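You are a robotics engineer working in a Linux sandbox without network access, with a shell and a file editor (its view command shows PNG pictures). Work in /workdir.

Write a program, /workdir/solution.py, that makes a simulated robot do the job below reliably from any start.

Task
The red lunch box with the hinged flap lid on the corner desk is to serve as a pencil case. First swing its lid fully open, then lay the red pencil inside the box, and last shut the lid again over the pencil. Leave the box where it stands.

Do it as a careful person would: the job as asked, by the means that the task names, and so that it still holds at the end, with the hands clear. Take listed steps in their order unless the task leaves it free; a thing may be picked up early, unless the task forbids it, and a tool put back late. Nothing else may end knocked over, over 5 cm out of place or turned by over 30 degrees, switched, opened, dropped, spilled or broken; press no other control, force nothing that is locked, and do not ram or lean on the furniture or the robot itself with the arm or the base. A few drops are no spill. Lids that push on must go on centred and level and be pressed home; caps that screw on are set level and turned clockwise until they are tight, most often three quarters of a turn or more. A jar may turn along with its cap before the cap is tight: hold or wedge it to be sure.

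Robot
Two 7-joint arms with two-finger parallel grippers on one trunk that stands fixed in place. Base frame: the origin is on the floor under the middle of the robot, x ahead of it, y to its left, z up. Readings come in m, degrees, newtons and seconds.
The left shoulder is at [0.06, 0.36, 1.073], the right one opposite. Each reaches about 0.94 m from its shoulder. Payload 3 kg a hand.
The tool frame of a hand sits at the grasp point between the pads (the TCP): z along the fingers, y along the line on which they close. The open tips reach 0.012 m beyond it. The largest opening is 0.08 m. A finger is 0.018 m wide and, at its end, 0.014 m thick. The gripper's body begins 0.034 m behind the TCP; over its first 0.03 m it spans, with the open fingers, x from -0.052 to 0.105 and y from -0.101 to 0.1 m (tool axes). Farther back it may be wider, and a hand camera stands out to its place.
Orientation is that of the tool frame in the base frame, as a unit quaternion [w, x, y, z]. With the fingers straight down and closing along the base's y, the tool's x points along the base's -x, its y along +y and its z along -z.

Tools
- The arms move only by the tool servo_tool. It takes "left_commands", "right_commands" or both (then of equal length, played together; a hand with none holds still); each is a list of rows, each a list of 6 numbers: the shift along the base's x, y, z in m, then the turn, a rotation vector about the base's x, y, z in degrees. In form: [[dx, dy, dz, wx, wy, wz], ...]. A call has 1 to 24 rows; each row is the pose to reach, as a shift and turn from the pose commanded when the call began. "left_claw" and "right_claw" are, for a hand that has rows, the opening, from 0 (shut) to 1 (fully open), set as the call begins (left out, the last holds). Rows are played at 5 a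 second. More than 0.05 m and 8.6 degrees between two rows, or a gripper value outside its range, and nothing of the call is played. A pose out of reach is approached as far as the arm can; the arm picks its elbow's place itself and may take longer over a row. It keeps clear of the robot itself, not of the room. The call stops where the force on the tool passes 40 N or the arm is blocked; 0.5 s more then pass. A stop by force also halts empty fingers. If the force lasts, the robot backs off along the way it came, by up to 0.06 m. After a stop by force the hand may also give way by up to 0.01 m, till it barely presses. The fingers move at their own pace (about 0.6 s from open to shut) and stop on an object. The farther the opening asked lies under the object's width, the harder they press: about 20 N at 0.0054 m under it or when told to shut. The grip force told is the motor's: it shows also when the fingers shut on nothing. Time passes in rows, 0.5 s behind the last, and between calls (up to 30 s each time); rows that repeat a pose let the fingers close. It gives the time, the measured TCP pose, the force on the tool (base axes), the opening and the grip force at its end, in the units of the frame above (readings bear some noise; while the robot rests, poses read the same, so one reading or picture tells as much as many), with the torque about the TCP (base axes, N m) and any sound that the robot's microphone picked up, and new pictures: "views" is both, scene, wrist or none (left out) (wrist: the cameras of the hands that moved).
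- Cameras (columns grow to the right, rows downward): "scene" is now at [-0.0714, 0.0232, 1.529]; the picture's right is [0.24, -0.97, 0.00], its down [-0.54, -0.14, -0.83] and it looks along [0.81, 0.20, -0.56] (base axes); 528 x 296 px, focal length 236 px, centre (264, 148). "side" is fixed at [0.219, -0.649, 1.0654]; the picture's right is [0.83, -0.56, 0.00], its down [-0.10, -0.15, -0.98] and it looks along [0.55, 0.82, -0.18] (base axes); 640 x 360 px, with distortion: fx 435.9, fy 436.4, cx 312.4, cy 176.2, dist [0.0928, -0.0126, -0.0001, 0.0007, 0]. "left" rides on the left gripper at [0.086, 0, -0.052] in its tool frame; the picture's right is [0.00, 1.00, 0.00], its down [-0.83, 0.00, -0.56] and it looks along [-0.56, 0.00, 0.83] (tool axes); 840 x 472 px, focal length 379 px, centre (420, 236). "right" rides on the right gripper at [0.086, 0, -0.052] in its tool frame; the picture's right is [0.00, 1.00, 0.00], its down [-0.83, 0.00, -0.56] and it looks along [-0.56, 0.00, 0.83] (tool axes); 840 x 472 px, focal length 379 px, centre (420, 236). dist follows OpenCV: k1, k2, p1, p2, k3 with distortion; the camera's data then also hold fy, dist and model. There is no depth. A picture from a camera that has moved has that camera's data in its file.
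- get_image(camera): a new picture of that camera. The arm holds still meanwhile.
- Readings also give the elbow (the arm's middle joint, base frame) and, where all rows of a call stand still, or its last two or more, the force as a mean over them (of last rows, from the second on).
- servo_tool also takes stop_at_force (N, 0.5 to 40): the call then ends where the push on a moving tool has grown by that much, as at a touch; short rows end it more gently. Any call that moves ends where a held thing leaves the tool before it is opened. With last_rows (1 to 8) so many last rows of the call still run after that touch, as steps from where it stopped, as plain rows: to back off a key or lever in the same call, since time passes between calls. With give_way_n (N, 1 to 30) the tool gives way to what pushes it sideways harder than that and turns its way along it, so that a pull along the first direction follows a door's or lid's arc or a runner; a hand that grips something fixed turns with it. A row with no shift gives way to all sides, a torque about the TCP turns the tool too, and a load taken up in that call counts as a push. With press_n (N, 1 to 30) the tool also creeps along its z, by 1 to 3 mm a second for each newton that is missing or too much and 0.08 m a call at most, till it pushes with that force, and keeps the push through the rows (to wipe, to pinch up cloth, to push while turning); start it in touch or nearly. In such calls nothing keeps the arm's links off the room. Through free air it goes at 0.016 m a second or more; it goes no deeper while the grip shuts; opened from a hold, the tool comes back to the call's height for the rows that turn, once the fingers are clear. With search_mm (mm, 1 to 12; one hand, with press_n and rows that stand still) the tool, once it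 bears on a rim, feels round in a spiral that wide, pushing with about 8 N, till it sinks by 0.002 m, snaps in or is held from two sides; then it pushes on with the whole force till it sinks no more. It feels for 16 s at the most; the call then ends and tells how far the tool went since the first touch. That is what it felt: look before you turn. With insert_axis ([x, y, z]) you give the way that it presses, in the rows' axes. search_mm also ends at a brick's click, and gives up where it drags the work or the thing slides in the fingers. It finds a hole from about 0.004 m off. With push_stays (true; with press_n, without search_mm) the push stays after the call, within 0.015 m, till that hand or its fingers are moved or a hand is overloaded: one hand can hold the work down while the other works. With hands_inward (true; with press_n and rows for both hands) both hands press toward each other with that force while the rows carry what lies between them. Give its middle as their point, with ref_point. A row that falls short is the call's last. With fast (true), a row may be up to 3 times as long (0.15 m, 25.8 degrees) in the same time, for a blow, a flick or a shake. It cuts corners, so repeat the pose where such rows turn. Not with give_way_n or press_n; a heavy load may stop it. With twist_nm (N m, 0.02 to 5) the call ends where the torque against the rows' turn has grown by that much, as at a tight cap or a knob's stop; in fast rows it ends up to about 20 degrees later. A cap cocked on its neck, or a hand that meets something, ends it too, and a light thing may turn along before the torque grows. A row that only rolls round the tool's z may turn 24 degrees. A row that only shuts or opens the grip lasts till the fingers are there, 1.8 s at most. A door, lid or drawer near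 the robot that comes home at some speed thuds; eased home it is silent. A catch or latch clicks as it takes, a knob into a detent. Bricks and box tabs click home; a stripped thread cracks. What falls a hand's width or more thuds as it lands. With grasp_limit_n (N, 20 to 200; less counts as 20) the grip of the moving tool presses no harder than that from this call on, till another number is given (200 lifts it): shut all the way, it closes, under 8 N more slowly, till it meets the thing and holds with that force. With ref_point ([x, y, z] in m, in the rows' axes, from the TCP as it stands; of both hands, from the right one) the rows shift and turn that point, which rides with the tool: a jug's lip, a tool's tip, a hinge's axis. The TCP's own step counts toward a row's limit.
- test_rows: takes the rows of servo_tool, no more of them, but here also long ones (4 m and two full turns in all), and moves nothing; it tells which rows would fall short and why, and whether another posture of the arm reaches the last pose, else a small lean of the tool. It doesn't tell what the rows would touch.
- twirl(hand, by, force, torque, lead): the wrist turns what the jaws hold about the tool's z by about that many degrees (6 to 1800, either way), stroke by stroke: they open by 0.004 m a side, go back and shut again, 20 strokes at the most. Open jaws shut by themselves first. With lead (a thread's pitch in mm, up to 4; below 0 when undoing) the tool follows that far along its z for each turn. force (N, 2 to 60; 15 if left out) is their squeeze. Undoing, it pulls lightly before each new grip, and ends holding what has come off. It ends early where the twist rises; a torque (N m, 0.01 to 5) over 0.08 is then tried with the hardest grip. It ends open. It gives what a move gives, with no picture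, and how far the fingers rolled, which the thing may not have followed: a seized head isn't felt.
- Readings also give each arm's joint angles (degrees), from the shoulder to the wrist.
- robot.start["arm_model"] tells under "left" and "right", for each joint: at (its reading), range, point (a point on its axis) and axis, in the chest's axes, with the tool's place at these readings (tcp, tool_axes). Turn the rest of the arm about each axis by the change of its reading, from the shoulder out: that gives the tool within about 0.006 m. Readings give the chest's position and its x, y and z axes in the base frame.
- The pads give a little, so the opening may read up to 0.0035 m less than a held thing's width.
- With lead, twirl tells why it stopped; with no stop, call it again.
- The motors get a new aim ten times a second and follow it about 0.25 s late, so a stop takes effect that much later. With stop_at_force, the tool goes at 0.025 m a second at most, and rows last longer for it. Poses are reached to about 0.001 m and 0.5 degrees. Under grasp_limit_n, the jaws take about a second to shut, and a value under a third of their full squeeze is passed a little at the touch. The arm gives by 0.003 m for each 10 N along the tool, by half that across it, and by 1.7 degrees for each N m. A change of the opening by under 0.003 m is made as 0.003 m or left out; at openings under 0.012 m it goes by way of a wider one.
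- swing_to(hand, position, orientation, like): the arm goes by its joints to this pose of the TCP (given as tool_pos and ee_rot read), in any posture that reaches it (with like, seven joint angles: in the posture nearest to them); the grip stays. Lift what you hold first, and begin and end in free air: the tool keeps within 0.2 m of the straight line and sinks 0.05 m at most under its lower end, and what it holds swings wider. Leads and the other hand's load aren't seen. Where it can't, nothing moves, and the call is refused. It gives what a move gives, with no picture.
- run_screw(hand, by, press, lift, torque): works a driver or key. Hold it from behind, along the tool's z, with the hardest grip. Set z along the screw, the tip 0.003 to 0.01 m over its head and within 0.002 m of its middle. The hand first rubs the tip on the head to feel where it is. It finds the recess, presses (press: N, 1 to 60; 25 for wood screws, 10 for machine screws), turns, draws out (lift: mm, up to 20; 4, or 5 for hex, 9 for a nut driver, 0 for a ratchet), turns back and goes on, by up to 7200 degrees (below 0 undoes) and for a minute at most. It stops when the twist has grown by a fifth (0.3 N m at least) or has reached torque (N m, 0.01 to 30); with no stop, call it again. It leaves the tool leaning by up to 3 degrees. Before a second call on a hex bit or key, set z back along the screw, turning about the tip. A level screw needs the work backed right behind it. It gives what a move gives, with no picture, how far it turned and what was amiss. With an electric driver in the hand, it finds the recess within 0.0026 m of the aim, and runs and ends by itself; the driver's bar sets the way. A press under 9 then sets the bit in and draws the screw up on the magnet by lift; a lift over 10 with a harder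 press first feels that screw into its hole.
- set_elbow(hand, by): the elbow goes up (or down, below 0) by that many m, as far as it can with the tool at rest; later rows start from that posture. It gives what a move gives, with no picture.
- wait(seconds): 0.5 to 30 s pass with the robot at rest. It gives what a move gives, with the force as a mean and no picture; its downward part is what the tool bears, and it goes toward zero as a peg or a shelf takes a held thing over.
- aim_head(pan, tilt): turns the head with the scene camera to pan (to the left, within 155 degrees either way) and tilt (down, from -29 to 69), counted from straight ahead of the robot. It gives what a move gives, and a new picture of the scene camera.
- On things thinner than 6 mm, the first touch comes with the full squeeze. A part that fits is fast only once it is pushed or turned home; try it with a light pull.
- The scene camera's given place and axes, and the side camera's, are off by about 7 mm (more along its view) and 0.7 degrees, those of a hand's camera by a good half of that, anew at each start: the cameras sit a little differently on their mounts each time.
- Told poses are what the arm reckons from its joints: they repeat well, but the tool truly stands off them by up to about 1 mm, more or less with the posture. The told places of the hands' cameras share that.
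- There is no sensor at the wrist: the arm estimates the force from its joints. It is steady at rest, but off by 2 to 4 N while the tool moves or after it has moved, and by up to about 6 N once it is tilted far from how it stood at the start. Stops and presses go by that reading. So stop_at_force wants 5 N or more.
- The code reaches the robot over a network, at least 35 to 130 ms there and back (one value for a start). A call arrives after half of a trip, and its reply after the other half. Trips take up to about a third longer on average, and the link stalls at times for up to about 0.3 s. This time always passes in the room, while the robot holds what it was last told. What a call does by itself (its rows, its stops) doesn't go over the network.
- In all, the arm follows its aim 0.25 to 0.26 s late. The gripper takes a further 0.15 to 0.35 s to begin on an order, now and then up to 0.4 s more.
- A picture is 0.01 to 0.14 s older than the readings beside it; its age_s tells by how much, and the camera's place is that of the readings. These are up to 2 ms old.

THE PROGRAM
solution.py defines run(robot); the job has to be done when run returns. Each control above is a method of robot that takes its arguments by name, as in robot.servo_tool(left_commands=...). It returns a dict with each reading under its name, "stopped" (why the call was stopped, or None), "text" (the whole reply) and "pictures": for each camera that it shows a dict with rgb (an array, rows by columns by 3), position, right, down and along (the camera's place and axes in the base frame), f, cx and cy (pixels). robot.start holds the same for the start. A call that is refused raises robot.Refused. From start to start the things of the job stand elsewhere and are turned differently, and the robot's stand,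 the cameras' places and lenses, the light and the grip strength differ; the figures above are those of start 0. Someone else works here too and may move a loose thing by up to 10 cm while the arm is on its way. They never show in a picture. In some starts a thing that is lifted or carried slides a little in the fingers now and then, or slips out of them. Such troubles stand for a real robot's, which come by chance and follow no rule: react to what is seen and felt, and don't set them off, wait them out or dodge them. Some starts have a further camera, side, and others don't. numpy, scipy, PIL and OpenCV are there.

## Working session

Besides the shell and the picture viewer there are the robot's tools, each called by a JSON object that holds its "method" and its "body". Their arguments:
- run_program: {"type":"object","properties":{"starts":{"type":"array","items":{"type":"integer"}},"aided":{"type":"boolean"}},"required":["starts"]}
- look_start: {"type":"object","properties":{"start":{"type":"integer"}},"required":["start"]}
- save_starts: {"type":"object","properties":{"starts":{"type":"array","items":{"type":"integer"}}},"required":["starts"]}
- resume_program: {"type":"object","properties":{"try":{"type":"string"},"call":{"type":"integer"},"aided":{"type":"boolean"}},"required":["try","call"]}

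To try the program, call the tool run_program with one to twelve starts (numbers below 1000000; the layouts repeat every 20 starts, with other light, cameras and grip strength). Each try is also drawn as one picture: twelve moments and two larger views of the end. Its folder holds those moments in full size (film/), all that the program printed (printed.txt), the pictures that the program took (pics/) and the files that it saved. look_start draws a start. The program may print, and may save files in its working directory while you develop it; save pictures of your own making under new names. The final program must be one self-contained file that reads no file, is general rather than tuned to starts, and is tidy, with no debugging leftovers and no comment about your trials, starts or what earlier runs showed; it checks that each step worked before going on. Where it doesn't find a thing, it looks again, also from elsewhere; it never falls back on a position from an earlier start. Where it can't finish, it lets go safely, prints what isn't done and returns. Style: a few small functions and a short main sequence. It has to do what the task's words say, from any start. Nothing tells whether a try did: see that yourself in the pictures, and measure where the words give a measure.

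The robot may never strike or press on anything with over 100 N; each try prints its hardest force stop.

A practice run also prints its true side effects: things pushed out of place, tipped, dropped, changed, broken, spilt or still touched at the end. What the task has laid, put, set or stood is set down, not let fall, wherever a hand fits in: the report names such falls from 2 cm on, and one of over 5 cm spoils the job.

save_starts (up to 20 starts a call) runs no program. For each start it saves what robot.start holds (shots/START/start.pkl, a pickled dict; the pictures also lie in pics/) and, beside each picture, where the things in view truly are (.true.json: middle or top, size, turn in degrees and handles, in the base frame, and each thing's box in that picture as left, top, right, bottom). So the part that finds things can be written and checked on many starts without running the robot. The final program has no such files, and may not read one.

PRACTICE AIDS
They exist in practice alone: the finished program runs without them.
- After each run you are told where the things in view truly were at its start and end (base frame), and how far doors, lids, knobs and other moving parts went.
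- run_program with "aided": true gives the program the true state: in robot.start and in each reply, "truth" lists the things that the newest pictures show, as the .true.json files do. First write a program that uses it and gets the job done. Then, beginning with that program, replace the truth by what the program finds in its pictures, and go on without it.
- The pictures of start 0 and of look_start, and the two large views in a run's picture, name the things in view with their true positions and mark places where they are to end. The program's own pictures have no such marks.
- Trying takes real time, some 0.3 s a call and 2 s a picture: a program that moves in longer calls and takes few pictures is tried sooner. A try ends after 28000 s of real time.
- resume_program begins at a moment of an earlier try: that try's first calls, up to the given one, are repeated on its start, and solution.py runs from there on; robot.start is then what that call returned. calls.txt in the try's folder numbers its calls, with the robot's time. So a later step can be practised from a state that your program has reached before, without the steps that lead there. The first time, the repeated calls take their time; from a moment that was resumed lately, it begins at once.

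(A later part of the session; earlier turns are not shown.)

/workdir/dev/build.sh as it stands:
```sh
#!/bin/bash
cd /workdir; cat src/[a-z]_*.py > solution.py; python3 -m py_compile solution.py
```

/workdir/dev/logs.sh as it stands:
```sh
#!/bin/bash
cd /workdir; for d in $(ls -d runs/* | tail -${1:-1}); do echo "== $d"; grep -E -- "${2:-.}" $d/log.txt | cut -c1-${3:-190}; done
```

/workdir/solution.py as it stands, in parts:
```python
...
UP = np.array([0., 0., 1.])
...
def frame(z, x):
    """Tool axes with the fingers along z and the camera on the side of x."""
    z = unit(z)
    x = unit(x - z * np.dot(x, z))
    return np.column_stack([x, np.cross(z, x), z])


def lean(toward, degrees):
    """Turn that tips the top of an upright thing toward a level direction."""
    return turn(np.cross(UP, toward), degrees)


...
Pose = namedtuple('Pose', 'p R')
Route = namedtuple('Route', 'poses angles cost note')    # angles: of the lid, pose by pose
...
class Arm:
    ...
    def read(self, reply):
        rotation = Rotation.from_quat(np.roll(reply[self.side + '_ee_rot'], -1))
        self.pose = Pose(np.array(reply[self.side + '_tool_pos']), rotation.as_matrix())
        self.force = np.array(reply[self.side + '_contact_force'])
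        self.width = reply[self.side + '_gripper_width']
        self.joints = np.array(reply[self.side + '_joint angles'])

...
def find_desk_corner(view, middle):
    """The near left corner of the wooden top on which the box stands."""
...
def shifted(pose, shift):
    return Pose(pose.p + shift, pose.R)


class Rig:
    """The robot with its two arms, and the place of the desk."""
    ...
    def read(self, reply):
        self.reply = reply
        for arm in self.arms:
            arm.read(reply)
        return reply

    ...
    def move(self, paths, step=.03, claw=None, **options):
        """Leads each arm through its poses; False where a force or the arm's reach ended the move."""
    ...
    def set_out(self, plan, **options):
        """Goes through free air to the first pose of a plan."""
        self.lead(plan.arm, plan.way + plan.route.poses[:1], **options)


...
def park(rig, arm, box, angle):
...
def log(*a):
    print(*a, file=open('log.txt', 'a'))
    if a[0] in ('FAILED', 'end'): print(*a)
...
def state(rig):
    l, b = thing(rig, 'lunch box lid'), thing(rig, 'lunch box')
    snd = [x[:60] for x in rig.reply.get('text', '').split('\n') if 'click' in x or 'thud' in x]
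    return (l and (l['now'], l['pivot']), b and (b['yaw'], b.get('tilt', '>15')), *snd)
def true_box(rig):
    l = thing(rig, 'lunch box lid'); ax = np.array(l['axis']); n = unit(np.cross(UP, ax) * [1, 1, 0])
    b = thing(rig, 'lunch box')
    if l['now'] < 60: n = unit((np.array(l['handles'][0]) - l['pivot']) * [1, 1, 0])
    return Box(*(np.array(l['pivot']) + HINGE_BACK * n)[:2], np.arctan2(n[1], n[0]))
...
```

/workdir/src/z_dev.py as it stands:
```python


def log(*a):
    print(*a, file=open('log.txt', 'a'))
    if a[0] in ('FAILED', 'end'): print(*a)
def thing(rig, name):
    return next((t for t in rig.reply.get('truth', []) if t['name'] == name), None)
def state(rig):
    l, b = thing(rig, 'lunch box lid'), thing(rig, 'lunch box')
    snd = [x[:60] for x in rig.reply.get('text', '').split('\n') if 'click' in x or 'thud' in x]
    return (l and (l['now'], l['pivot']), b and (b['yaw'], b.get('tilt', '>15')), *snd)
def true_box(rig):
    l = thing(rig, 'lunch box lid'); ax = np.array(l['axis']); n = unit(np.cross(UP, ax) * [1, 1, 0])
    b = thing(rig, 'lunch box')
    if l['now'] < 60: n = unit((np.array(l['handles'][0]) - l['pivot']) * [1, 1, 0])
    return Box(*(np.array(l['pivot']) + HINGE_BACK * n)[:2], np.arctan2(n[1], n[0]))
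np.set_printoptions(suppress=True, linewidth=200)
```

```bash
cd /workdir; cat > dev/e40.py <<'EOF'
def run(robot):
    rig = Rig(robot); box = true_box(rig); left, right = rig.arms
    rig.corner = find_desk_corner(robot.start['pictures']['scene'], box.middle)
    for arm in rig.arms: park(rig, arm, box, 0)
    end = box.side * np.sign(box.side[1]); B = np.array([box.front, end, UP])
    def pose(u, a, z, out):
        R = lean(out, 48) @ frame(-UP, -out)
        return Pose(box.hinge + B.T @ [u, a, z] - R @ [.009, 0, .012], R)
    plan = rig.plan(left, [Route([pose(.085, .17, .06, end), pose(.085, .115, .01, end)], (0, 0), 0, None)], box)
    log('plan', plan.score); rig.set_out(plan, claw=0); rig.move({left: plan.route.poses[1:]})
    Rs = [lean(-end, 12) @ frame(-UP, -end)]
    p = box.middle - .04 * end + UP * (.075 + .014)
    press = rig.plan(right, [Route([Pose(p + .06 * UP, R), Pose(p + .002 * UP, R)], (0, 0), 0, None) for R in Rs], box)
    rig.set_out(press, claw=0); rig.move({right: press.route.poses[1:]}, step=.01)
    rig.move({right: [right.aim] * 14}, press_n=16, push_stays=True, insert_axis=[0, 0, -1])
    log('press', np.round(right.force), state(rig))
    for z in (-10, 12, 8, 5, 3, 2, 1, 0, -1, -2, -3, -4, -5, -7, -10, -14, -20, -10):
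        z /= 1000; a = .1045 - (.3 * z if z > 0 else -.13 * z) - .004
        rig.move({left: [pose(.085, .109, z, end), pose(.085, a, z, end)]}, step=.003)
        c = B @ (left.pose.p + left.pose.R @ [.009, 0, .012] - box.hinge) * 1000
        log(np.round(c[1:], 1), round(a * 1000, 1), np.round(B @ left.force, 1), np.round(B @ (right.pose.p - p) * 1000, 1), np.round(right.force[2]), state(rig)[0][1])
        rig.move({left: [pose(.085, .109, z, end)]}, step=.01)
    rig.move({left: [plan.route.poses[0]]}); right.aim = right.pose; rig.move({right: [press.route.poses[0]]})
EOF
bash dev/build.sh; cat dev/e40.py >> solution.py
```

```text
(no output)
```

{"method": "run_program", "body": {"starts": [19], "aided": true}}

```text
start 19: the program crashed; ended at 25 s after 8 calls; force stops 1, the hardest at 40 N; side effects: lunch box is still touched; lunch box lid is still touched; picture: runs/050_start19/film.png
truly, at the start (base frame, m): lunch box lid middle [0.695, -0.105, 0.797], turned to -0.0 degrees (shut 0.0, open 105.0); pencil middle [0.551, 0.116, 0.734], turned -130.0 degrees; fleece wrap middle [0.77, -0.461, 0.79], its own corners [[1.067, -0.541, 0.765], [0.585, -0.187, 0.658], [0.689, -0.447, 0.42], [0.968, -0.583, 0.594]], 17% lying open; mug cover middle [0.865, 0.179, 0.834], turned 0.0 degrees; lunch box middle [0.698, -0.105, 0.752], turned -91.0 degrees; circuit sketch middle [0.607, 0.164, 0.73], its own corners [[0.499, 0.182, 0.73], [0.581, 0.058, 0.73], [0.714, 0.146, 0.73], [0.633, 0.27, 0.73]], 100% lying open; timing sketch middle [0.662, -0.068, 0.73], its own corners [[0.641, -0.221, 0.73], [0.791, -0.152, 0.73], [0.682, 0.084, 0.73], [0.532, 0.015, 0.731]], 100% lying open; mug middle [0.847, 0.182, 0.773], turned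 170.0 degrees; memory card box middle [0.719, 0.331, 0.741], turned 20.0 degrees; silver first monitor middle [0.975, 0.389, 1.245], turned to 0.0 degrees (shut 0.0, open 25.0); test wire middle [0.834, 0.184, 0.731]; coaster middle [0.719, 0.331, 0.732], turned 0.0 degrees; pen middle [0.871, -0.2, 0.734], turned 0.0 degrees
truly, at the end (base frame, m): lunch box lid middle [0.701, -0.11, 0.797], turned to -0.0 degrees (shut 0.0, open 105.0); pencil middle [0.551, 0.116, 0.734], turned -130.0 degrees; lunch box middle [0.703, -0.11, 0.752], turned -90.0 degrees; timing sketch middle [0.663, -0.068, 0.73], its own corners [[0.642, -0.221, 0.73], [0.792, -0.152, 0.73], [0.683, 0.084, 0.73], [0.533, 0.015, 0.731]], 100% lying open; circuit sketch middle [0.607, 0.164, 0.73], its own corners [[0.499, 0.182, 0.73], [0.581, 0.058, 0.73], [0.714, 0.146, 0.73], [0.633, 0.27, 0.73]], 100% lying open; pen middle [0.871, -0.2, 0.734], turned 0.0 degrees; test wire middle [0.834, 0.184, 0.731]; mug middle [0.847, 0.182, 0.773], turned 170.0 degrees; mug cover middle [0.865, 0.179, 0.834], turned 0.0 degrees; memory card box middle [0.719, 0.331, 0.741], turned 20.0 degrees; coaster middle [0.719, 0.331, 0.732], turned 0.0 degrees; fleece wrap middle [0.77, -0.461, 0.79], its own corners [[1.067, -0.541, 0.765], [0.585, -0.187, 0.658], [0.689, -0.447, 0.42], [0.968, -0.583, 0.594]], 17% lying open; office chair seat middle [0.915, -0.376, 0.556], turned to -0.0 degrees (shut 0.0, open 360.0)
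truly, parts that move: lunch box lid turns from 0 (shut) to 105 (open) degrees: -0 at the start, -0 to -0 on the way, -0 at the end; silver first monitor turns from 0 (shut) to 25 (open) degrees: 0 at the start, 0 to 0 on the way, 0 at the end; office chair seat turns from 0 (shut) to 360 (open) degrees: -0 at the start, -0 to -0 on the way, -0 at the end
Traceback (most recent call last):
  File "solution.py", line 543, in run
    log(np.round(c[1:], 1), round(a * 1000, 1), np.round(B @ left.force, 1), np.round(B @ (right.pose.p - p) * 1000, 1), np.round(right.force[2]), state(rig)[0][1])
    ~~~^^^^^^^^^^^^^^^^^^^^^^^^^^^^^^^^^^^^^^^^^^^^^^^^^^^^^^^^^^^^^^^^^^^^^^^^^^^^^^^^^^^^^^^^^^^^^^^^^^^^^^^^^^^^^^^^^^^^^^^^^^^^^^^^^^^^^^^^^^^^^^^^^^^^^^^^^^^^^
  File "solution.py", line 510, in log
    if a[0] in ('FAILED', 'end'): print(*a)
       ^^^^^^^^^^^^^^^^^^^^^^^^^
ValueError: The truth value of an array with more than one element is ambiguous. Use a.any() or a.all()
```

```bash
cd /workdir; bash dev/logs.sh 1
```

```text
== runs/050_start19
park left 0.017
park right 0.018
plan 0.02347725983994183
   !! stopped in row 3 (right hand): the force on the tool passed its limit at 40 N (the readings are from after the stop); the commanded pose is now the measured one []
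press [0. 1. 1.] ((-0.0, [0.772, -0.107, 0.775]), (-91.0, 0))
[ 99.4 -10.1] 99.2 [-1.8  1.5  1.9] [-2.1  0.6 -0.4] 1.0 [0.774, -0.109, 0.775]
```

```bash
cd /workdir; sed -i "s/    if a\[0\] in ('FAILED', 'end'): print(\*a)/    if isinstance(a[0], str) and a[0] in ('FAILED', 'end'): print(*a)/" src/z_dev.py
python3 - <<'EOF'
s=open('/workdir/dev/e40.py').read()
s=s.replace("    rig.move({right: [right.aim] * 14}, press_n=16, push_stays=True, insert_axis=[0, 0, -1])\n",
"""    for _ in range(8):
        rig.move({right: [shifted(right.aim, -.002 * UP)]}, step=.0007)
        log('  dn', right.pose.p[2], np.round(right.force))
        if right.force[2] > 13: break
""")
open('/workdir/dev/e40.py','w').write(s)
EOF
bash dev/build.sh; cat dev/e40.py >> solution.py; cat runs/050_start19/calls.txt | cut -c1-250 | tail -5
```

```text
4 13.8 s servo_tool
5 19.3 s servo_tool
6 21.1 s servo_tool
7 22.3 s servo_tool
8 25.1 s servo_tool
```

{"method": "run_program", "body": {"starts": [19], "aided": true}}

```text
start 19: the program ran to its end; ended at 83 s after 52 calls; force stops 3, the hardest at 40 N; side effects: none; picture: runs/051_start19/film.png
truly, at the start (base frame, m): lunch box lid middle [0.695, -0.105, 0.797], turned to -0.0 degrees (shut 0.0, open 105.0); pencil middle [0.551, 0.116, 0.734], turned -130.0 degrees; fleece wrap middle [0.77, -0.461, 0.79], its own corners [[1.067, -0.541, 0.765], [0.585, -0.187, 0.658], [0.689, -0.447, 0.42], [0.968, -0.583, 0.594]], 17% lying open; mug cover middle [0.865, 0.179, 0.834], turned 0.0 degrees; lunch box middle [0.698, -0.105, 0.752], turned -91.0 degrees; circuit sketch middle [0.607, 0.164, 0.73], its own corners [[0.499, 0.182, 0.73], [0.581, 0.058, 0.73], [0.714, 0.146, 0.73], [0.633, 0.27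, 0.73]], 100% lying open; timing sketch middle [0.662, -0.068, 0.73], its own corners [[0.641, -0.221, 0.73], [0.791, -0.152, 0.73], [0.682, 0.084, 0.73], [0.532, 0.015, 0.731]], 100% lying open; mug middle [0.847, 0.182, 0.773], turned 170.0 degrees; memory card box middle [0.719, 0.331, 0.741], turned 20.0 degrees; silver first monitor middle [0.975, 0.389, 1.245], turned to 0.0 degrees (shut 0.0, open 25.0); test wire middle [0.834, 0.184, 0.731]; coaster middle [0.719, 0.331, 0.732], turned 0.0 degrees; pen middle [0.871, -0.2, 0.734], turned 0.0 degrees
truly, at the end (base frame, m): lunch box lid middle [0.71, -0.111, 0.797], turned to -0.0 degrees (shut 0.0, open 105.0); pencil middle [0.551, 0.116, 0.734], turned -130.0 degrees; lunch box middle [0.712, -0.11, 0.752], turned -89.0 degrees; circuit sketch middle [0.607, 0.164, 0.73], its own corners [[0.499, 0.182, 0.73], [0.581, 0.058, 0.73], [0.714, 0.146, 0.73], [0.633, 0.27, 0.73]], 100% lying open; timing sketch middle [0.665, -0.069, 0.73], its own corners [[0.645, -0.222, 0.73], [0.795, -0.153, 0.73], [0.685, 0.083, 0.73], [0.536, 0.014, 0.731]], 100% lying open; mug cover middle [0.865, 0.179, 0.834], turned 0.0 degrees; test wire middle [0.834, 0.184, 0.731]; mug middle [0.847, 0.182, 0.773], turned 170.0 degrees; pen middle [0.871, -0.2, 0.734], turned 0.0 degrees; memory card box middle [0.719, 0.331, 0.741], turned 20.0 degrees; coaster middle [0.719, 0.331, 0.732], turned 0.0 degrees; fleece wrap middle [0.77, -0.461, 0.79], its own corners [[1.067, -0.541, 0.765], [0.585, -0.187, 0.658], [0.689, -0.447, 0.42], [0.968, -0.583, 0.594]], 17% lying open
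truly, parts that move: lunch box lid turns from 0 (shut) to 105 (open) degrees: -0 at the start, -0 to -0 on the way, -0 at the end; silver first monitor turns from 0 (shut) to 25 (open) degrees: 0 at the start, 0 to 0 on the way, 0 at the end; office chair seat turns from 0 (shut) to 360 (open) degrees: -0 at the start, -0 to -0 on the way, -0 at the end
```

```bash
cd /workdir; bash dev/logs.sh 1
```

```text
== runs/051_start19
park left 0.017
park right 0.018
plan 0.0235954630036079
  dn 0.8188 [-0.  2.  0.]
   !! stopped in row 3 (right hand): the force on the tool passed its limit at 40 N (the readings are from after the stop); the commanded pose is now the measured one []
  dn 0.8185 [ 2.  0. -1.]
  dn 0.8186 [ 2. -0.  3.]
   !! stopped in row 3 (right hand): the force on the tool passed its limit at 40 N (the readings are from after the stop); the commanded pose is now the measured one []
  dn 0.8183 [2. 0. 1.]
  dn 0.8186 [3. 1. 3.]
  dn 0.8184 [3. 1. 6.]
   !! stopped in row 3 (right hand): the force on the tool passed its limit at 40 N (the readings are from after the stop); the commanded pose is now the measured one []
  dn 0.8185 [2. 1. 2.]
  dn 0.8182 [1. 1. 3.]
press [1. 1. 3.] ((-0.0, [0.781, -0.107, 0.775]), (-90.0, 0))
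[100.1  -9.6] 99.2 [-1.7  2.8  1.6] [-4.7  0.3 -0.7] 4.0 [0.782, -0.107, 0.775]
[98.3 12.5] 96.9 [0.  4.8 1.7] [-4.6 -0.1 -0.4] 3.0 [0.782, -0.108, 0.775]
[98.1  7.8] 98.1 [-0.2  2.   1.7] [-4.4 -0.1 -0.4] 3.0 [0.783, -0.109, 0.775]
[99.   4.3] 99.0 [-0.9  0.2  1. ] [-4.4  0.1 -0.5] 2.0 [0.783, -0.109, 0.775]
[99.5  3.1] 99.6 [-1.5 -0.4  0.7] [-4.4  0.1 -0.5] 2.0 [0.783, -0.109, 0.775]
[99.5  1.8] 99.9 [-1.2  0.5  0.8] [-4.4  0.1 -0.5] 2.0 [0.783, -0.109, 0.775]
[100.2   1.4] 100.2 [-1.7  0.1  1. ] [-4.4  0.1 -0.5] 2.0 [0.783, -0.109, 0.775]
[100.7  -0.5] 100.5 [-1.2 -0.8  0.1] [-4.4  0.1 -0.5] 2.0 [0.783, -0.109, 0.775]
[100.3  -1.1] 100.4 [-0.4 -0.1 -0.1] [-4.4  0.1 -0.4] 2.0 [0.783, -0.109, 0.775]
[99.6 -2.2] 100.2 [-0.2  0.8 -0.3] [-4.4  0.  -0.5] 2.0 [0.783, -0.109, 0.775]
[99.8 -3.2] 100.1 [0.  0.9 0.7] [-4.4  0.1 -0.5] 2.0 [0.783, -0.109, 0.775]
[100.3  -3.8] 100.0 [-0.2 -0.1  1.2] [-4.4  0.1 -0.5] 2.0 [0.783, -0.109, 0.775]
[99.9 -4.9] 99.8 [-0.4  0.1  2. ] [-4.4  0.  -0.5] 2.0 [0.783, -0.109, 0.775]
[99.6 -7.2] 99.6 [-1.3  0.6  1.4] [-4.4  0.1 -0.5] 2.0 [0.783, -0.109, 0.775]
[ 99.1 -10.2] 99.2 [-0.4 -1.1  0.5] [-4.4  0.1 -0.5] 2.0 [0.783, -0.109, 0.775]
[ 98.9 -14. ] 98.7 [-1.   0.3  0.8] [-4.4  0.1 -0.5] 2.0 [0.783, -0.109, 0.775]
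[ 97.8 -20.7] 97.9 [-1.6  0.3  1.3] [-4.4  0.1 -0.5] 2.0 [0.783, -0.109, 0.775]
[98.9 -9.9] 99.2 [-1.5 -0.1  1. ] [-4.4  0.1 -0.5] 2.0 [0.783, -0.109, 0.775]
```

View /workdir/runs/051_start19/film.png

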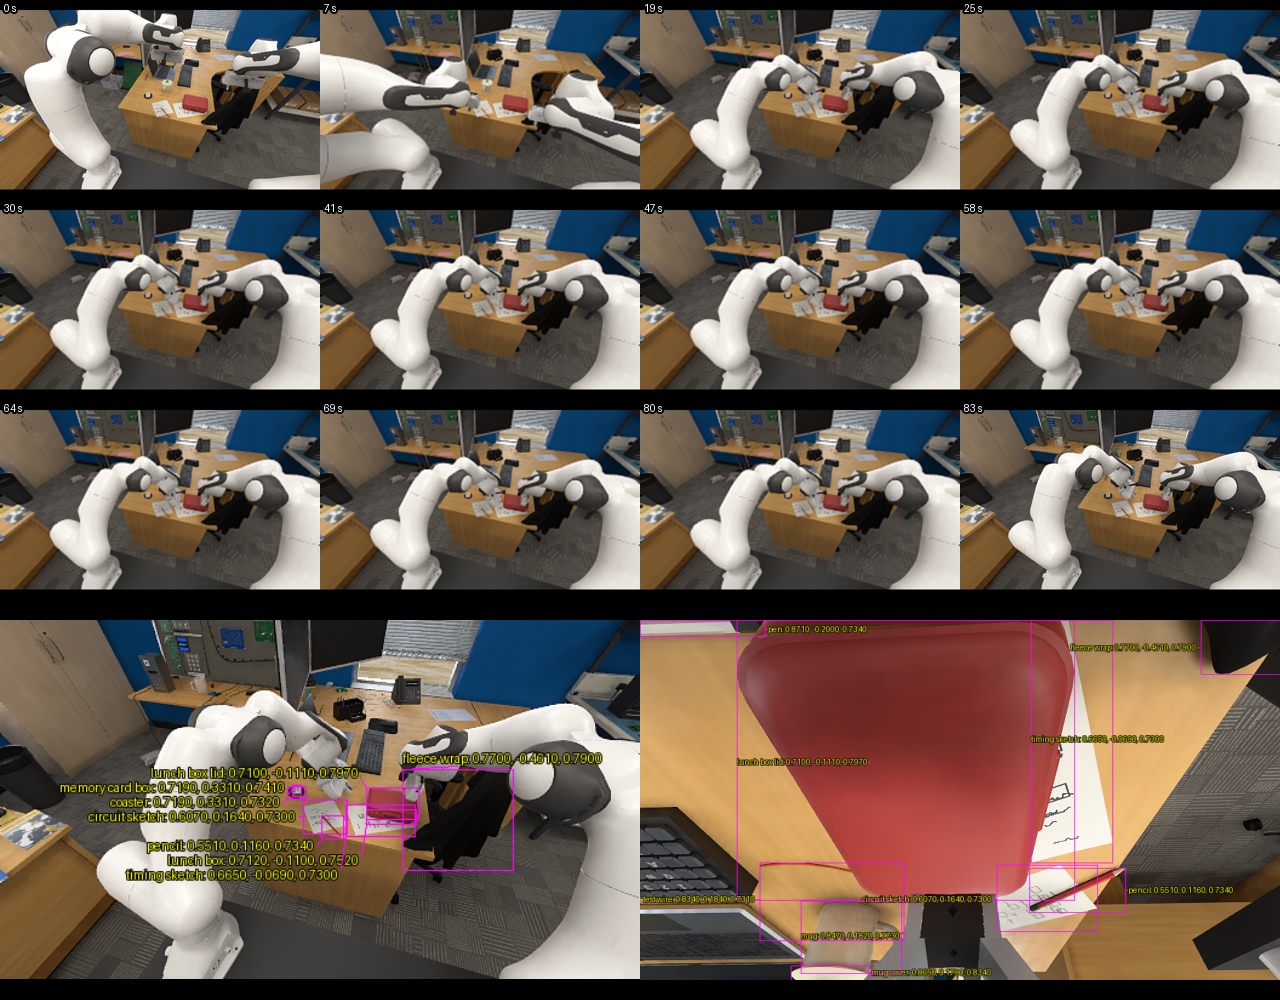

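```bash
cd /workdir; cat > dev/e40.py <<'EOF'
def run(robot):
    rig = Rig(robot); box = true_box(rig); left, right = rig.arms
    rig.corner = find_desk_corner(robot.start['pictures']['scene'], box.middle)
    for arm in rig.arms: park(rig, arm, box, 0)
    end = box.side * np.sign(box.side[1]); B = np.array([box.front, end, UP])
    def pose(s, a, z):
        R = lean(s * end, 48) @ frame(-UP, -s * end)
        return Pose(box.hinge + B.T @ [.071, s * a, z] - R @ [.009, 0, .012], R)
    S = {left: 1, right: -1}
    for arm, s in S.items():
        plan = rig.plan(arm, [Route([pose(s, .15, .08), pose(s, .115, .01)], (0, 0), 0, None)], box)
        log('plan', plan.score); rig.set_out(plan, claw=0); rig.move({arm: plan.route.poses[1:]})
    for z in (-10, 14, 10, 8, 6, 5, 4, 3, 2, 1, 0, -1, -2, -3, -4, -5, -7, -10, -14, -20, -10):
        z /= 1000; a = .1045 - (.3 * z if z > 0 else -.13 * z) - .005
        rig.move({arm: [pose(s, .108, z)] for arm, s in S.items()}, step=.01)
        rig.move({arm: [pose(s, a, z)] for arm, s in S.items()}, step=.0015)
        c = [B @ (arm.pose.p + arm.pose.R @ [.009, 0, .012] - box.hinge) * 1000 for arm in S]
        log(z, 'half', round((c[0][1] - c[1][1]) / 2, 2), 'z', np.round([c[0][2], c[1][2]], 1), round(a * 1000, 1), np.round(B @ left.force), np.round(B @ right.force), state(rig)[0][1], state(rig)[1])
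        rig.move({arm: [pose(s, .108, z)] for arm, s in S.items()}, step=.01)
    rig.move({arm: [pose(s, .15, .08)] for arm, s in S.items()})
EOF
bash dev/build.sh; cat dev/e40.py >> solution.py
```

```text
(no output)
```

{"method": "run_program", "body": {"starts": [19], "aided": true}}

```text
start 19: the program ran to its end; ended at 102 s after 70 calls; force stops 1, the hardest at 40 N; side effects: none; picture: runs/052_start19/film.png
truly, at the start (base frame, m): lunch box lid middle [0.695, -0.105, 0.797], turned to -0.0 degrees (shut 0.0, open 105.0); pencil middle [0.551, 0.116, 0.734], turned -130.0 degrees; fleece wrap middle [0.77, -0.461, 0.79], its own corners [[1.067, -0.541, 0.765], [0.585, -0.187, 0.658], [0.689, -0.447, 0.42], [0.968, -0.583, 0.594]], 17% lying open; mug cover middle [0.865, 0.179, 0.834], turned 0.0 degrees; lunch box middle [0.698, -0.105, 0.752], turned -91.0 degrees; circuit sketch middle [0.607, 0.164, 0.73], its own corners [[0.499, 0.182, 0.73], [0.581, 0.058, 0.73], [0.714, 0.146, 0.73], [0.633, 0.27, 0.73]], 100% lying open; timing sketch middle [0.662, -0.068, 0.73], its own corners [[0.641, -0.221, 0.73], [0.791, -0.152, 0.73], [0.682, 0.084, 0.73], [0.532, 0.015, 0.731]], 100% lying open; mug middle [0.847, 0.182, 0.773], turned 170.0 degrees; memory card box middle [0.719, 0.331, 0.741], turned 20.0 degrees; silver first monitor middle [0.975, 0.389, 1.245], turned to 0.0 degrees (shut 0.0, open 25.0); test wire middle [0.834, 0.184, 0.731]; coaster middle [0.719, 0.331, 0.732], turned 0.0 degrees; pen middle [0.871, -0.2, 0.734], turned 0.0 degrees
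truly, at the end (base frame, m): lunch box lid middle [0.647, -0.103, 0.797], turned to -0.0 degrees (shut 0.0, open 105.0); pencil middle [0.551, 0.116, 0.734], turned -130.0 degrees; lunch box top [0.649, -0.103, 0.734], turned -92.0 degrees; timing sketch middle [0.661, -0.069, 0.73], its own corners [[0.64, -0.221, 0.73], [0.79, -0.153, 0.73], [0.682, 0.084, 0.73], [0.532, 0.015, 0.731]], 100% lying open; circuit sketch middle [0.607, 0.164, 0.73], its own corners [[0.499, 0.182, 0.73], [0.581, 0.058, 0.73], [0.714, 0.146, 0.73], [0.633, 0.27, 0.73]], 100% lying open; lunch box middle [0.649, -0.103, 0.752], turned -92.0 degrees; mug cover middle [0.865, 0.179, 0.834], turned 0.0 degrees; mug middle [0.847, 0.182, 0.773], turned 170.0 degrees; test wire middle [0.834, 0.184, 0.731]; pen middle [0.871, -0.2, 0.734], turned 0.0 degrees; fleece wrap middle [0.765, -0.466, 0.77], its own corners [[1.079, -0.515, 0.802], [0.585, -0.187, 0.658], [0.684, -0.501, 0.367], [0.956, -0.581, 0.596]], 18% lying open; memory card box middle [0.719, 0.331, 0.741], turned 20.0 degrees; coaster middle [0.719, 0.331, 0.732], turned 0.0 degrees; office chair seat middle [0.929, -0.381, 0.556], turned to 9.2 degrees (shut 0.0, open 360.0)
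truly, parts that move: lunch box lid turns from 0 (shut) to 105 (open) degrees: -0 at the start, -0 to -0 on the way, -0 at the end; silver first monitor turns from 0 (shut) to 25 (open) degrees: 0 at the start, 0 to 0 on the way, 0 at the end; office chair seat turns from 0 (shut) to 360 (open) degrees: 6.3 at the start, 6.3 to 9.4 on the way, 9.2 at the end
```

```bash
cd /workdir; bash dev/logs.sh 1
```

```text
== runs/052_start19
park left 0.017
park right 0.018
plan 0.027331165193544393
plan -0.023219267088892936
-0.01 half 103.38 z [-11.1 -10.3] 98.2 [ 0.  8. -1.] [-1. -6. -2.] [0.766, -0.107, 0.78] (-92.0, 2)
0.014 half 101.81 z [14.8 14.9] 95.3 [-0. 11.  3.] [ -2. -10.   0.] [0.726, -0.106, 0.775] (-91.0, '>15')
0.01 half 102.66 z [10.  10.8] 96.5 [-1. 11.  0.] [ -1. -10.   2.] [0.724, -0.106, 0.775] (-91.0, '>15')
0.008 half 102.96 z [8.8 8.5] 97.1 [-1. 11.  1.] [-1. -9.  1.] [0.724, -0.106, 0.775] (-91.0, '>15')
0.006 half 103.47 z [6.8 6.5] 97.7 [-1.  9.  2.] [-1. -8.  0.] [0.724, -0.106, 0.775] (-91.0, '>15')
0.005 half 103.41 z [5.5 6. ] 98.0 [-1.  7.  1.] [-2. -8.  1.] [0.723, -0.106, 0.775] (-91.0, '>15')
0.004 half 103.67 z [4.1 4.1] 98.3 [-1.  8.  2.] [-1. -9. -1.] [0.722, -0.106, 0.775] (-92.0, '>15')
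0.003 half 103.82 z [3.2 3.1] 98.6 [-1.  8.  3.] [-1. -9. -2.] [0.722, -0.106, 0.775] (-92.0, '>15')
0.002 half 104.11 z [1.2 1.8] 98.9 [-1.  8.  0.] [-0. -8. -3.] [0.721, -0.106, 0.775] (-92.0, '>15')
0.001 half 104.37 z [0.9 1.1] 99.2 [-1.  7.  1.] [-1. -9. -2.] [0.722, -0.106, 0.775] (-92.0, '>15')
0.0 half 104.31 z [-0.4  0.3] 99.5 [-0.  8.  2.] [-2. -7. -3.] [0.721, -0.106, 0.775] (-92.0, '>15')
-0.001 half 104.47 z [-1.3 -1.6] 99.4 [-1.  9.  1.] [-2. -7. -3.] [0.721, -0.106, 0.775] (-92.0, '>15')
-0.002 half 104.37 z [-2.6 -2.2] 99.2 [-0.  8. -0.] [-2. -8. -2.] [0.721, -0.106, 0.775] (-92.0, '>15')
-0.003 half 104.17 z [-3.3 -3.3] 99.1 [-2.  7. -1.] [-2. -7. -2.] [0.722, -0.106, 0.775] (-92.0, '>15')
-0.004 half 104.27 z [-4.  -4.2] 99.0 [-2.  7.  1.] [-2. -8. -1.] [0.722, -0.106, 0.775] (-92.0, '>15')
-0.005 half 104.01 z [-5.6 -5.1] 98.8 [-2.  7.  0.] [-1. -7. -1.] [0.721, -0.106, 0.775] (-92.0, '>15')
-0.007 half 103.67 z [-7.5 -7.3] 98.6 [-1.  7.  1.] [-1. -6. -1.] [0.722, -0.106, 0.775] (-92.0, '>15')
-0.01 half 103.32 z [-9.7 -9.7] 98.2 [-1.  8.  2.] [-2. -7. -0.] [0.722, -0.106, 0.775] (-92.0, '>15')
   !! stopped in row 7 (right hand): the force on the tool passed its limit at 40 N (the readings are from after the stop); the commanded pose is now the measured one []
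-0.014 half 103.41 z [-13.5 -14.6] 97.7 [-1.  0.  1.] [-3. -1. -2.] [0.719, -0.107, 0.775] (-93.0, '>15')
-0.02 half 101.87 z [-20.4 -19.8] 96.9 [-0.  6.  1.] [-3. -8. -2.] [0.721, -0.106, 0.775] (-92.0, '>15')
-0.01 half 103.28 z [-10.8  -9.2] 98.2 [-1.  7.  0.] [-2. -8.  0.] [0.722, -0.106, 0.775] (-92.0, '>15')
```

```bash
cd /workdir; for d in runs/043_start11 runs/043_start15 runs/043_start6 runs/043_start19; do echo == $d; head -40 $d/log.txt | cut -c1-170; done
```

```text
== runs/043_start11
park left 0.018
park right 0.018
plan right [-0.99 -0.11  0.  ] 0.009 (0, 1, 1) 0.011 (34, 15, 20)
  0.008 0.000 0 H [-3.  9.  1.] L [ 4. -7.  1.] -1.2 0.0605 ((0.0, [0.672, -0.049, 0.775]), (5.0, 0))
  0.016 0.000 0 H [-8. 18.  3.] L [  9. -17.  -0.] 0.1 0.0605 ((0.0, [0.672, -0.051, 0.775]), (4.0, 1))
  0.018 0.004 0 H [-10.  20.   8.] L [ 10. -19.   1.] -1.1 0.0605 ((0.1, [0.672, -0.051, 0.776]), (5.0, 1))
  0.019 0.007 0 H [-11.  22.  12.] L [ 11. -21.  -1.] 0.6 0.0605 ((0.1, [0.672, -0.052, 0.776]), (4.0, 1))
  0.019 0.008 1.5 H [-9. 21. 13.] L [ 10. -18.  -8.] 8.3 0.0605 ((0.1, [0.671, -0.052, 0.777]), (5.0, 2))
  0.020 0.008 3 H [-8. 20. 13.] L [  9. -19.  -9.] 8.8 0.0605 ((0.1, [0.671, -0.051, 0.777]), (5.0, 3))
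  0.021 0.009 4 H [-9. 22. 14.] L [ 10. -20.  -9.] 9.1 0.061 ((0.1, [0.671, -0.05, 0.778]), (5.0, 4))
  0.021 0.009 5 H [-7. 21. 13.] L [  9. -20.  -8.] 8.4 0.0614 ((0.1, [0.67, -0.05, 0.779]), (5.0, 5))
  0.022 0.010 6 H [-7. 20. 12.] L [  8. -18.  -9.] 8.7 0.0619 ((0.1, [0.67, -0.049, 0.779]), (5.0, 6))
  0.024 0.010 7 H [-8. 22. 14.] L [  9. -21.  -8.] 8.0 0.0622 ((0.1, [0.671, -0.05, 0.78]), (5.0, 7))
  0.024 0.010 8 H [-8. 22. 15.] L [  9. -21. -10.] 10.2 0.0622 ((0.1, [0.671, -0.049, 0.781]), (5.0, 8))
  0.024 0.010 9 H [-8. 22. 15.] L [  9. -21.  -9.] 8.9 0.0622 ((0.1, [0.671, -0.049, 0.781]), (5.0, 8))
  0.000 0.002 0 H [ 0.  1. -2.] L [ 3. -1.  3.] -3.4 0.057 ((-0.0, [0.675, -0.047, 0.779]), (3.0, 2))
  0.008 0.000 0 H [-4. 10.  0.] L [ 4. -9. -1.] 2.4 0.0564 ((0.0, [0.675, -0.048, 0.779]), (3.0, 2))
  0.016 0.000 0 H [-9. 18.  2.] L [  7. -16.  -3.] 4.8 0.0564 ((0.0, [0.674, -0.049, 0.777]), (2.0, 2))
  0.023 0.000 0 H [-10.  25.   1.] L [  9. -24.  -2.] 3.6 0.057 ((0.0, [0.674, -0.05, 0.775]), (3.0, 3))
  0.025 0.004 0 H [-10.  25.   5.] L [  9. -24.  -2.] 3.6 0.0575 ((0.0, [0.674, -0.051, 0.774]), (3.0, 3))
  0.026 0.008 0 H [-10.  26.   9.] L [ 10. -25.  -3.] 5.0 0.0581 ((0.0, [0.673, -0.051, 0.775]), (3.0, 2))
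  0.027 0.009 1.5 H [-11.  28.   9.] L [  9. -25.  -6.] 7.6 0.0587 ((0.0, [0.672, -0.051, 0.776]), (4.0, 3))
  0.026 0.009 3 H [-11.  28.  10.] L [  9. -25.  -6.] 7.8 0.0595 ((0.1, [0.672, -0.05, 0.778]), (4.0, 4))
  0.026 0.010 4 H [-11.  27.  12.] L [  9. -24.  -7.] 9.0 0.0602 ((0.1, [0.673, -0.05, 0.779]), (4.0, 5))
  0.026 0.010 5 H [-11.  27.  14.] L [ 10. -24.  -8.] 10.0 0.0607 ((0.1, [0.673, -0.05, 0.78]), (4.0, 6))
  0.026 0.011 6 H [-12.  27.  15.] L [ 10. -24.  -8.] 9.8 0.0612 ((0.1, [0.672, -0.05, 0.781]), (4.0, 7))
  0.026 0.012 7 H [-10.  25.  17.] L [ 11. -23.  -7.] 8.9 0.0619 ((0.1, [0.673, -0.05, 0.782]), (4.0, 7))
  0.027 0.012 8 H [-11.  28.  17.] L [ 11. -23.  -8.] 9.6 0.0622 ((0.1, [0.672, -0.05, 0.783]), (4.0, 8))
  0.027 0.012 9 H [-11.  27.  18.] L [  9. -24.  -9.] 10.7 0.0624 ((0.1, [0.673, -0.049, 0.783]), (4.0, 9))
  0.000 0.002 0 H [-2. -1.  1.] L [0. 1. 1.] 1.2 0.0561 ((-0.0, [0.677, -0.046, 0.777]), (2.0, 2))
   !! None ['left hand out of reach, approached as far as the arm can: row 1 (row 1: the arm would meet the other arm; short by 0.009 m and 0.0 degrees)']
FAILED the left hand was stopped on its way
end ((0.0, [0.675, -0.047, 0.778]), (2.0, 2))
== runs/043_start15
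park left 0.018
park right 0.017
plan right [-0.33  0.94  0.  ] 0.008 (0, 1, 1) 0.022 (36, 30, 10)
  0.008 0.000 0 H [-5.  8. -0.] L [ 4. -9.  0.] -0.3 0.0587 ((0.0, [0.637, -0.169, 0.775]), (111.0, 1))
  0.016 0.000 0 H [-9. 15.  0.] L [  8. -16.  -0.] 0.4 0.0587 ((0.0, [0.638, -0.169, 0.775]), (110.0, 1))
  0.022 0.000 0 H [-13.  21.   3.] L [ 10. -20.  -0.] 0.3 0.0586 ((0.0, [0.638, -0.17, 0.775]), (110.0, 1))
  0.022 0.004 0 H [-13.  22.   8.] L [ 12. -21.   1.] -0.7 0.0586 ((0.0, [0.637, -0.17, 0.775]), (110.0, 0))
  0.022 0.007 0 H [-14.  23.  13.] L [ 13. -22.   1.] -0.6 0.0586 ((0.0, [0.637, -0.17, 0.775]), (110.0, 0))
  0.022 0.008 1.5 H [-13.  22.  14.] L [ 13. -22.  -4.] 3.8 0.0585 ((0.1, [0.636, -0.17, 0.776]), (110.0, 1))
  0.021 0.008 3 H [-13.  23.  14.] L [ 10. -22. -11.] 10.6 0.0585 ((0.1, [0.636, -0.17, 0.776]), (110.0, 2))
  0.021 0.008 4 H [-13.  23.  15.] L [ 11. -21. -11.] 10.9 0.0585 ((0.1, [0.635, -0.169, 0.777]), (109.0, 3))
  0.020 0.008 5 H [-11.  21.  15.] L [ 10. -20. -12.] 11.5 0.0585 ((0.1, [0.635, -0.169, 0.777]), (109.0, 4))
  0.021 0.008 6 H [-12.  22.  15.] L [  8. -20. -12.] 11.9 0.0585 ((0.1, [0.635, -0.169, 0.778]), (109.0, 5))
  0.021 0.008 7 H [-10.  21.  15.] L [  9. -18. -12.] 12.0 0.0585 ((0.1, [0.634, -0.169, 0.779]), (109.0, 6))
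  0.021 0.008 8 H [-10.  21.  15.] L [  9. -19. -13.] 13.0 0.0585 ((0.1, [0.634, -0.169, 0.78]), (109.0, 7))
  0.022 0.008 9 H [-11.  21.  16.] L [ 10. -18. -12.] 11.8 0.0586 ((0.1, [0.634, -0.169, 0.781]), (109.0, 8))
  0.000 0.002 0 H [ 1.  2. -1.] L [-2. -3.  1.] -0.8 0.0554 ((-0.0, [0.637, -0.17, 0.776]), (112.0, 2))
  0.008 0.000 0 H [-5.  9.  2.] L [ 5. -9. -3.] 1.1 0.0553 ((0.0, [0.637, -0.171, 0.774]), (112.0, 2))
  0.016 0.000 0 H [-8. 15.  2.] L [  8. -17.  -4.] 1.6 0.0554 ((0.0, [0.637, -0.17, 0.775]), (111.0, 2))
  0.024 0.000 0 H [-11.  23.   4.] L [ 13. -23.  -4.] 1.5 0.0554 ((0.0, [0.637, -0.171, 0.775]), (111.0, 2))
  0.026 0.004 0 H [-13.  25.   7.] L [ 14. -25.  -5.] 2.9 0.0555 ((0.0, [0.637, -0.17, 0.776]), (110.0, 2))
  0.027 0.008 0 H [-13.  25.  12.] L [ 14. -26.  -7.] 4.7 0.0558 ((0.1, [0.637, -0.169, 0.777]), (109.0, 2))
  0.029 0.009 1.5 H [-13.  27.  13.] L [ 12. -27.  -7.] 4.8 0.056 ((0.1, [0.636, -0.169, 0.778]), (109.0, 3))
  0.028 0.009 3 H [-15.  27.  17.] L [ 12. -29. -10.] 8.1 0.056 ((0.1, [0.635, -0.169, 0.778]), (109.0, 4))
  0.028 0.009 4 H [-15.  27.  18.] L [ 12. -27. -11.] 9.0 0.0561 ((0.1, [0.635, -0.169, 0.778]), (109.0, 4))
  0.029 0.009 5 H [-16.  29.  19.] L [ 14. -28. -12.] 10.1 0.0561 ((0.2, [0.635, -0.169, 0.779]), (109.0, 5))
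   !! stopped in row 2 (left hand): the force on the tool passed its limit at 40 N (the readings are from after the stop) (hand on the other arm); the commanded pose is n
  0.028 0.009 6 H [-6. 12.  6.] L [  6. -14.  -6.] 3.6 0.0494 ((-0.0, [0.617, -0.169, 0.775]), (97.0, 0))
  0.000 0.002 6 H [-0. -1.  1.] L [-0.  2. -0.] -1.9 0.0494 ((-0.0, [0.617, -0.169, 0.775]), (97.0, 0))
FAILED catch
end ((-0.0, [0.617, -0.169, 0.775]), (97.0, 0))
== runs/043_start6
park left 0.018
park right 0.018
plan left [-0.25 -0.97  0.  ] 0.01 (0, 1, 1) 0.012 (37, 90, 20)
  0.008 0.000 0 H [-4. 10. -1.] L [ 7. -7.  3.] -3.4 0.059 ((-0.0, [0.711, -0.126, 0.777]), (-102.0, 1))
  0.016 0.000 0 H [-9. 17. -2.] L [ 10. -15.   5.] -5.5 0.0588 ((-0.0, [0.712, -0.127, 0.777]), (-102.0, 1))
  0.020 0.000 0 H [-10.  22.  -3.] L [ 11. -18.   6.] -6.2 0.0588 ((-0.0, [0.712, -0.127, 0.777]), (-102.0, 1))
  0.021 0.004 0 H [-8. 20.  1.] L [  9. -19.   4.] -4.1 0.0588 ((-0.0, [0.712, -0.126, 0.775]), (-102.0, 0))
  0.022 0.008 0 H [-8. 23. 10.] L [  9. -19.   2.] -2.1 0.0588 ((-0.0, [0.712, -0.125, 0.775]), (-102.0, 0))
  0.022 0.009 1.5 H [-8. 20.  8.] L [  6. -18.  -6.] 5.7 0.0586 ((0.1, [0.712, -0.125, 0.775]), (-102.0, 0))
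  0.023 0.009 3 H [-8. 21. 12.] L [  7. -20.  -9.] 8.7 0.0586 ((0.1, [0.713, -0.124, 0.775]), (-102.0, 1))
  0.024 0.010 4 H [-6. 23. 14.] L [  6. -19. -10.] 10.2 0.0586 ((0.1, [0.713, -0.124, 0.776]), (-101.0, 1))
  0.023 0.010 5 H [-6. 21. 13.] L [  5. -19. -11.] 10.7 0.0586 ((0.1, [0.713, -0.123, 0.776]), (-101.0, 2))
  0.023 0.011 6 H [-6. 20. 12.] L [  7. -20. -10.] 9.4 0.0586 ((0.1, [0.713, -0.123, 0.777]), (-101.0, 3))
  0.025 0.011 7 H [-6. 20. 12.] L [  4. -20. -11.] 10.6 0.0586 ((0.1, [0.713, -0.123, 0.777]), (-101.0, 4))
   !! stopped in row 3 (left hand): the held thing left the tool; the commanded pose is now the measured one []
   !! stopped in row 1 (left hand): the held thing left the tool; the commanded pose is now the measured one []
  0.026 0.012 8 H [-1.  0. -1.] L [ 0.  1. -0.] 0.1 0.0499 ((-0.0, [0.723, -0.118, 0.775]), (-93.0, 0))
  0.000 0.002 8 H [-1. -3. -2.] L [ 1.  2. -1.] 0.7 0.0499 ((-0.0, [0.723, -0.118, 0.775]), (-93.0, 0))
FAILED catch
end ((-0.0, [0.723, -0.118, 0.775]), (-93.0, 0))
== runs/043_start19
park left 0.017
park right 0.018
plan right [ 0.03  1.   -0.  ] 0.01 (0, 1, 1) 0.02 (37, 90, 20)
  0.008 0.000 0 H [-3.  9. -1.] L [ 3. -8.  3.] -1.3 0.0582 ((-0.0, [0.772, -0.111, 0.777]), (-94.0, 1))
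  0.016 0.000 0 H [-5. 15. -1.] L [  4. -14.   6.] -3.8 0.0582 ((-0.0, [0.772, -0.111, 0.777]), (-94.0, 1))
  0.022 0.000 0 H [-7. 19. -1.] L [  7. -18.   6.] -3.7 0.0579 ((-0.0, [0.773, -0.111, 0.777]), (-94.0, 1))
  0.024 0.004 0 H [-7. 21.  1.] L [  7. -19.   4.] -1.7 0.0579 ((-0.0, [0.773, -0.111, 0.776]), (-94.0, 1))
  0.025 0.008 0 H [-8. 21.  7.] L [  7. -21.   4.] -1.7 0.0579 ((-0.0, [0.773, -0.112, 0.775]), (-94.0, 0))
  0.025 0.009 1.5 H [-7. 21.  9.] L [  6. -21.  -2.] 4.1 0.0579 ((0.1, [0.773, -0.113, 0.775]), (-94.0, 0))
  0.026 0.009 3 H [-5. 21. 10.] L [  7. -23.  -6.] 7.9 0.0579 ((0.1, [0.772, -0.114, 0.775]), (-94.0, 1))
  0.027 0.010 4 H [-5. 22. 14.] L [  7. -23. -10.] 11.6 0.0579 ((0.1, [0.773, -0.114, 0.775]), (-94.0, 2))
  0.027 0.010 5 H [-5. 22. 15.] L [  6. -22. -10.] 12.2 0.0579 ((0.1, [0.774, -0.113, 0.776]), (-94.0, 2))
  0.027 0.010 6 H [-5. 21. 14.] L [  5. -23. -11.] 13.3 0.0579 ((0.3, [0.773, -0.114, 0.776]), (-95.0, 3))
  0.028 0.010 7 H [-8. 21.  7.] L [  9. -23.  -1.] 2.7 0.057 ((6.4, [0.773, -0.113, 0.775]), (-95.0, 0))
  0.000 0.002 7 H [-1. -1.  0.] L [ 3. -2. -1.] 2.9 0.0567 ((7.0, [0.771, -0.112, 0.777]), (-94.0, 1))
up 0.0552 ((28.0, [0.773, -0.11, 0.779]), (-96.0, 2))
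fork 0.002 ((0.1, 20, 0, 0.012), (0.105, 15, -18, 0.03))
in ((28.0, [0.773, -0.11, 0.779]), (-96.0, 2))
let go ((18.5, [0.774, -0.106, 0.775]), (-94.0, 0))
park right 0.017
parked ((18.6, [0.774, -0.105, 0.775]), (-95.0, 0))
    sw ((24.8, [0.774, -0.105, 0.775]), (-95.0, 0))
    sw ((31.0, [0.773, -0.105, 0.775]), (-94.0, 0))
    sw ((36.9, [0.774, -0.105, 0.775]), (-95.0, 0))
    sw ((43.9, [0.774, -0.105, 0.775]), (-95.0, 0))
    sw ((51.1, [0.774, -0.105, 0.775]), (-94.0, 0))
    sw ((58.4, [0.774, -0.105, 0.775]), (-95.0, 0))
    sw ((66.0, [0.774, -0.105, 0.775]), (-94.0, 0))
    sw ((73.8, [0.774, -0.105, 0.775]), (-94.0, 0))
    sw ((105.0, [0.773, -0.105, 0.775]), (-95.0, 1))
    sw ((105.0, [0.773, -0.105, 0.775]), (-95.0, 0))
park left 0.016
shut left 0.02 ((0.1, 35, 0, 0.012), (0.105, 40, -18, 0.03))
    sw ((105.0, [0.773, -0.105, 0.775]), (-95.0, 0))
    sw ((105.0, [0.773, -0.105, 0.775]), (-95.0, 0))
    sw ((105.0, [0.773, -0.105, 0.775]), (-95.0, 0))
    sw ((105.0, [0.773, -0.105, 0.775]), (-95.0, 0))
    sw ((102.4, [0.767, -0.109, 0.775]), (-93.0, 0))
    sw ((105.0, [0.765, -0.114, 0.775]), (-94.0, 0))
    sw ((105.0, [0.765, -0.114, 0.775]), (-94.0, 0))
```

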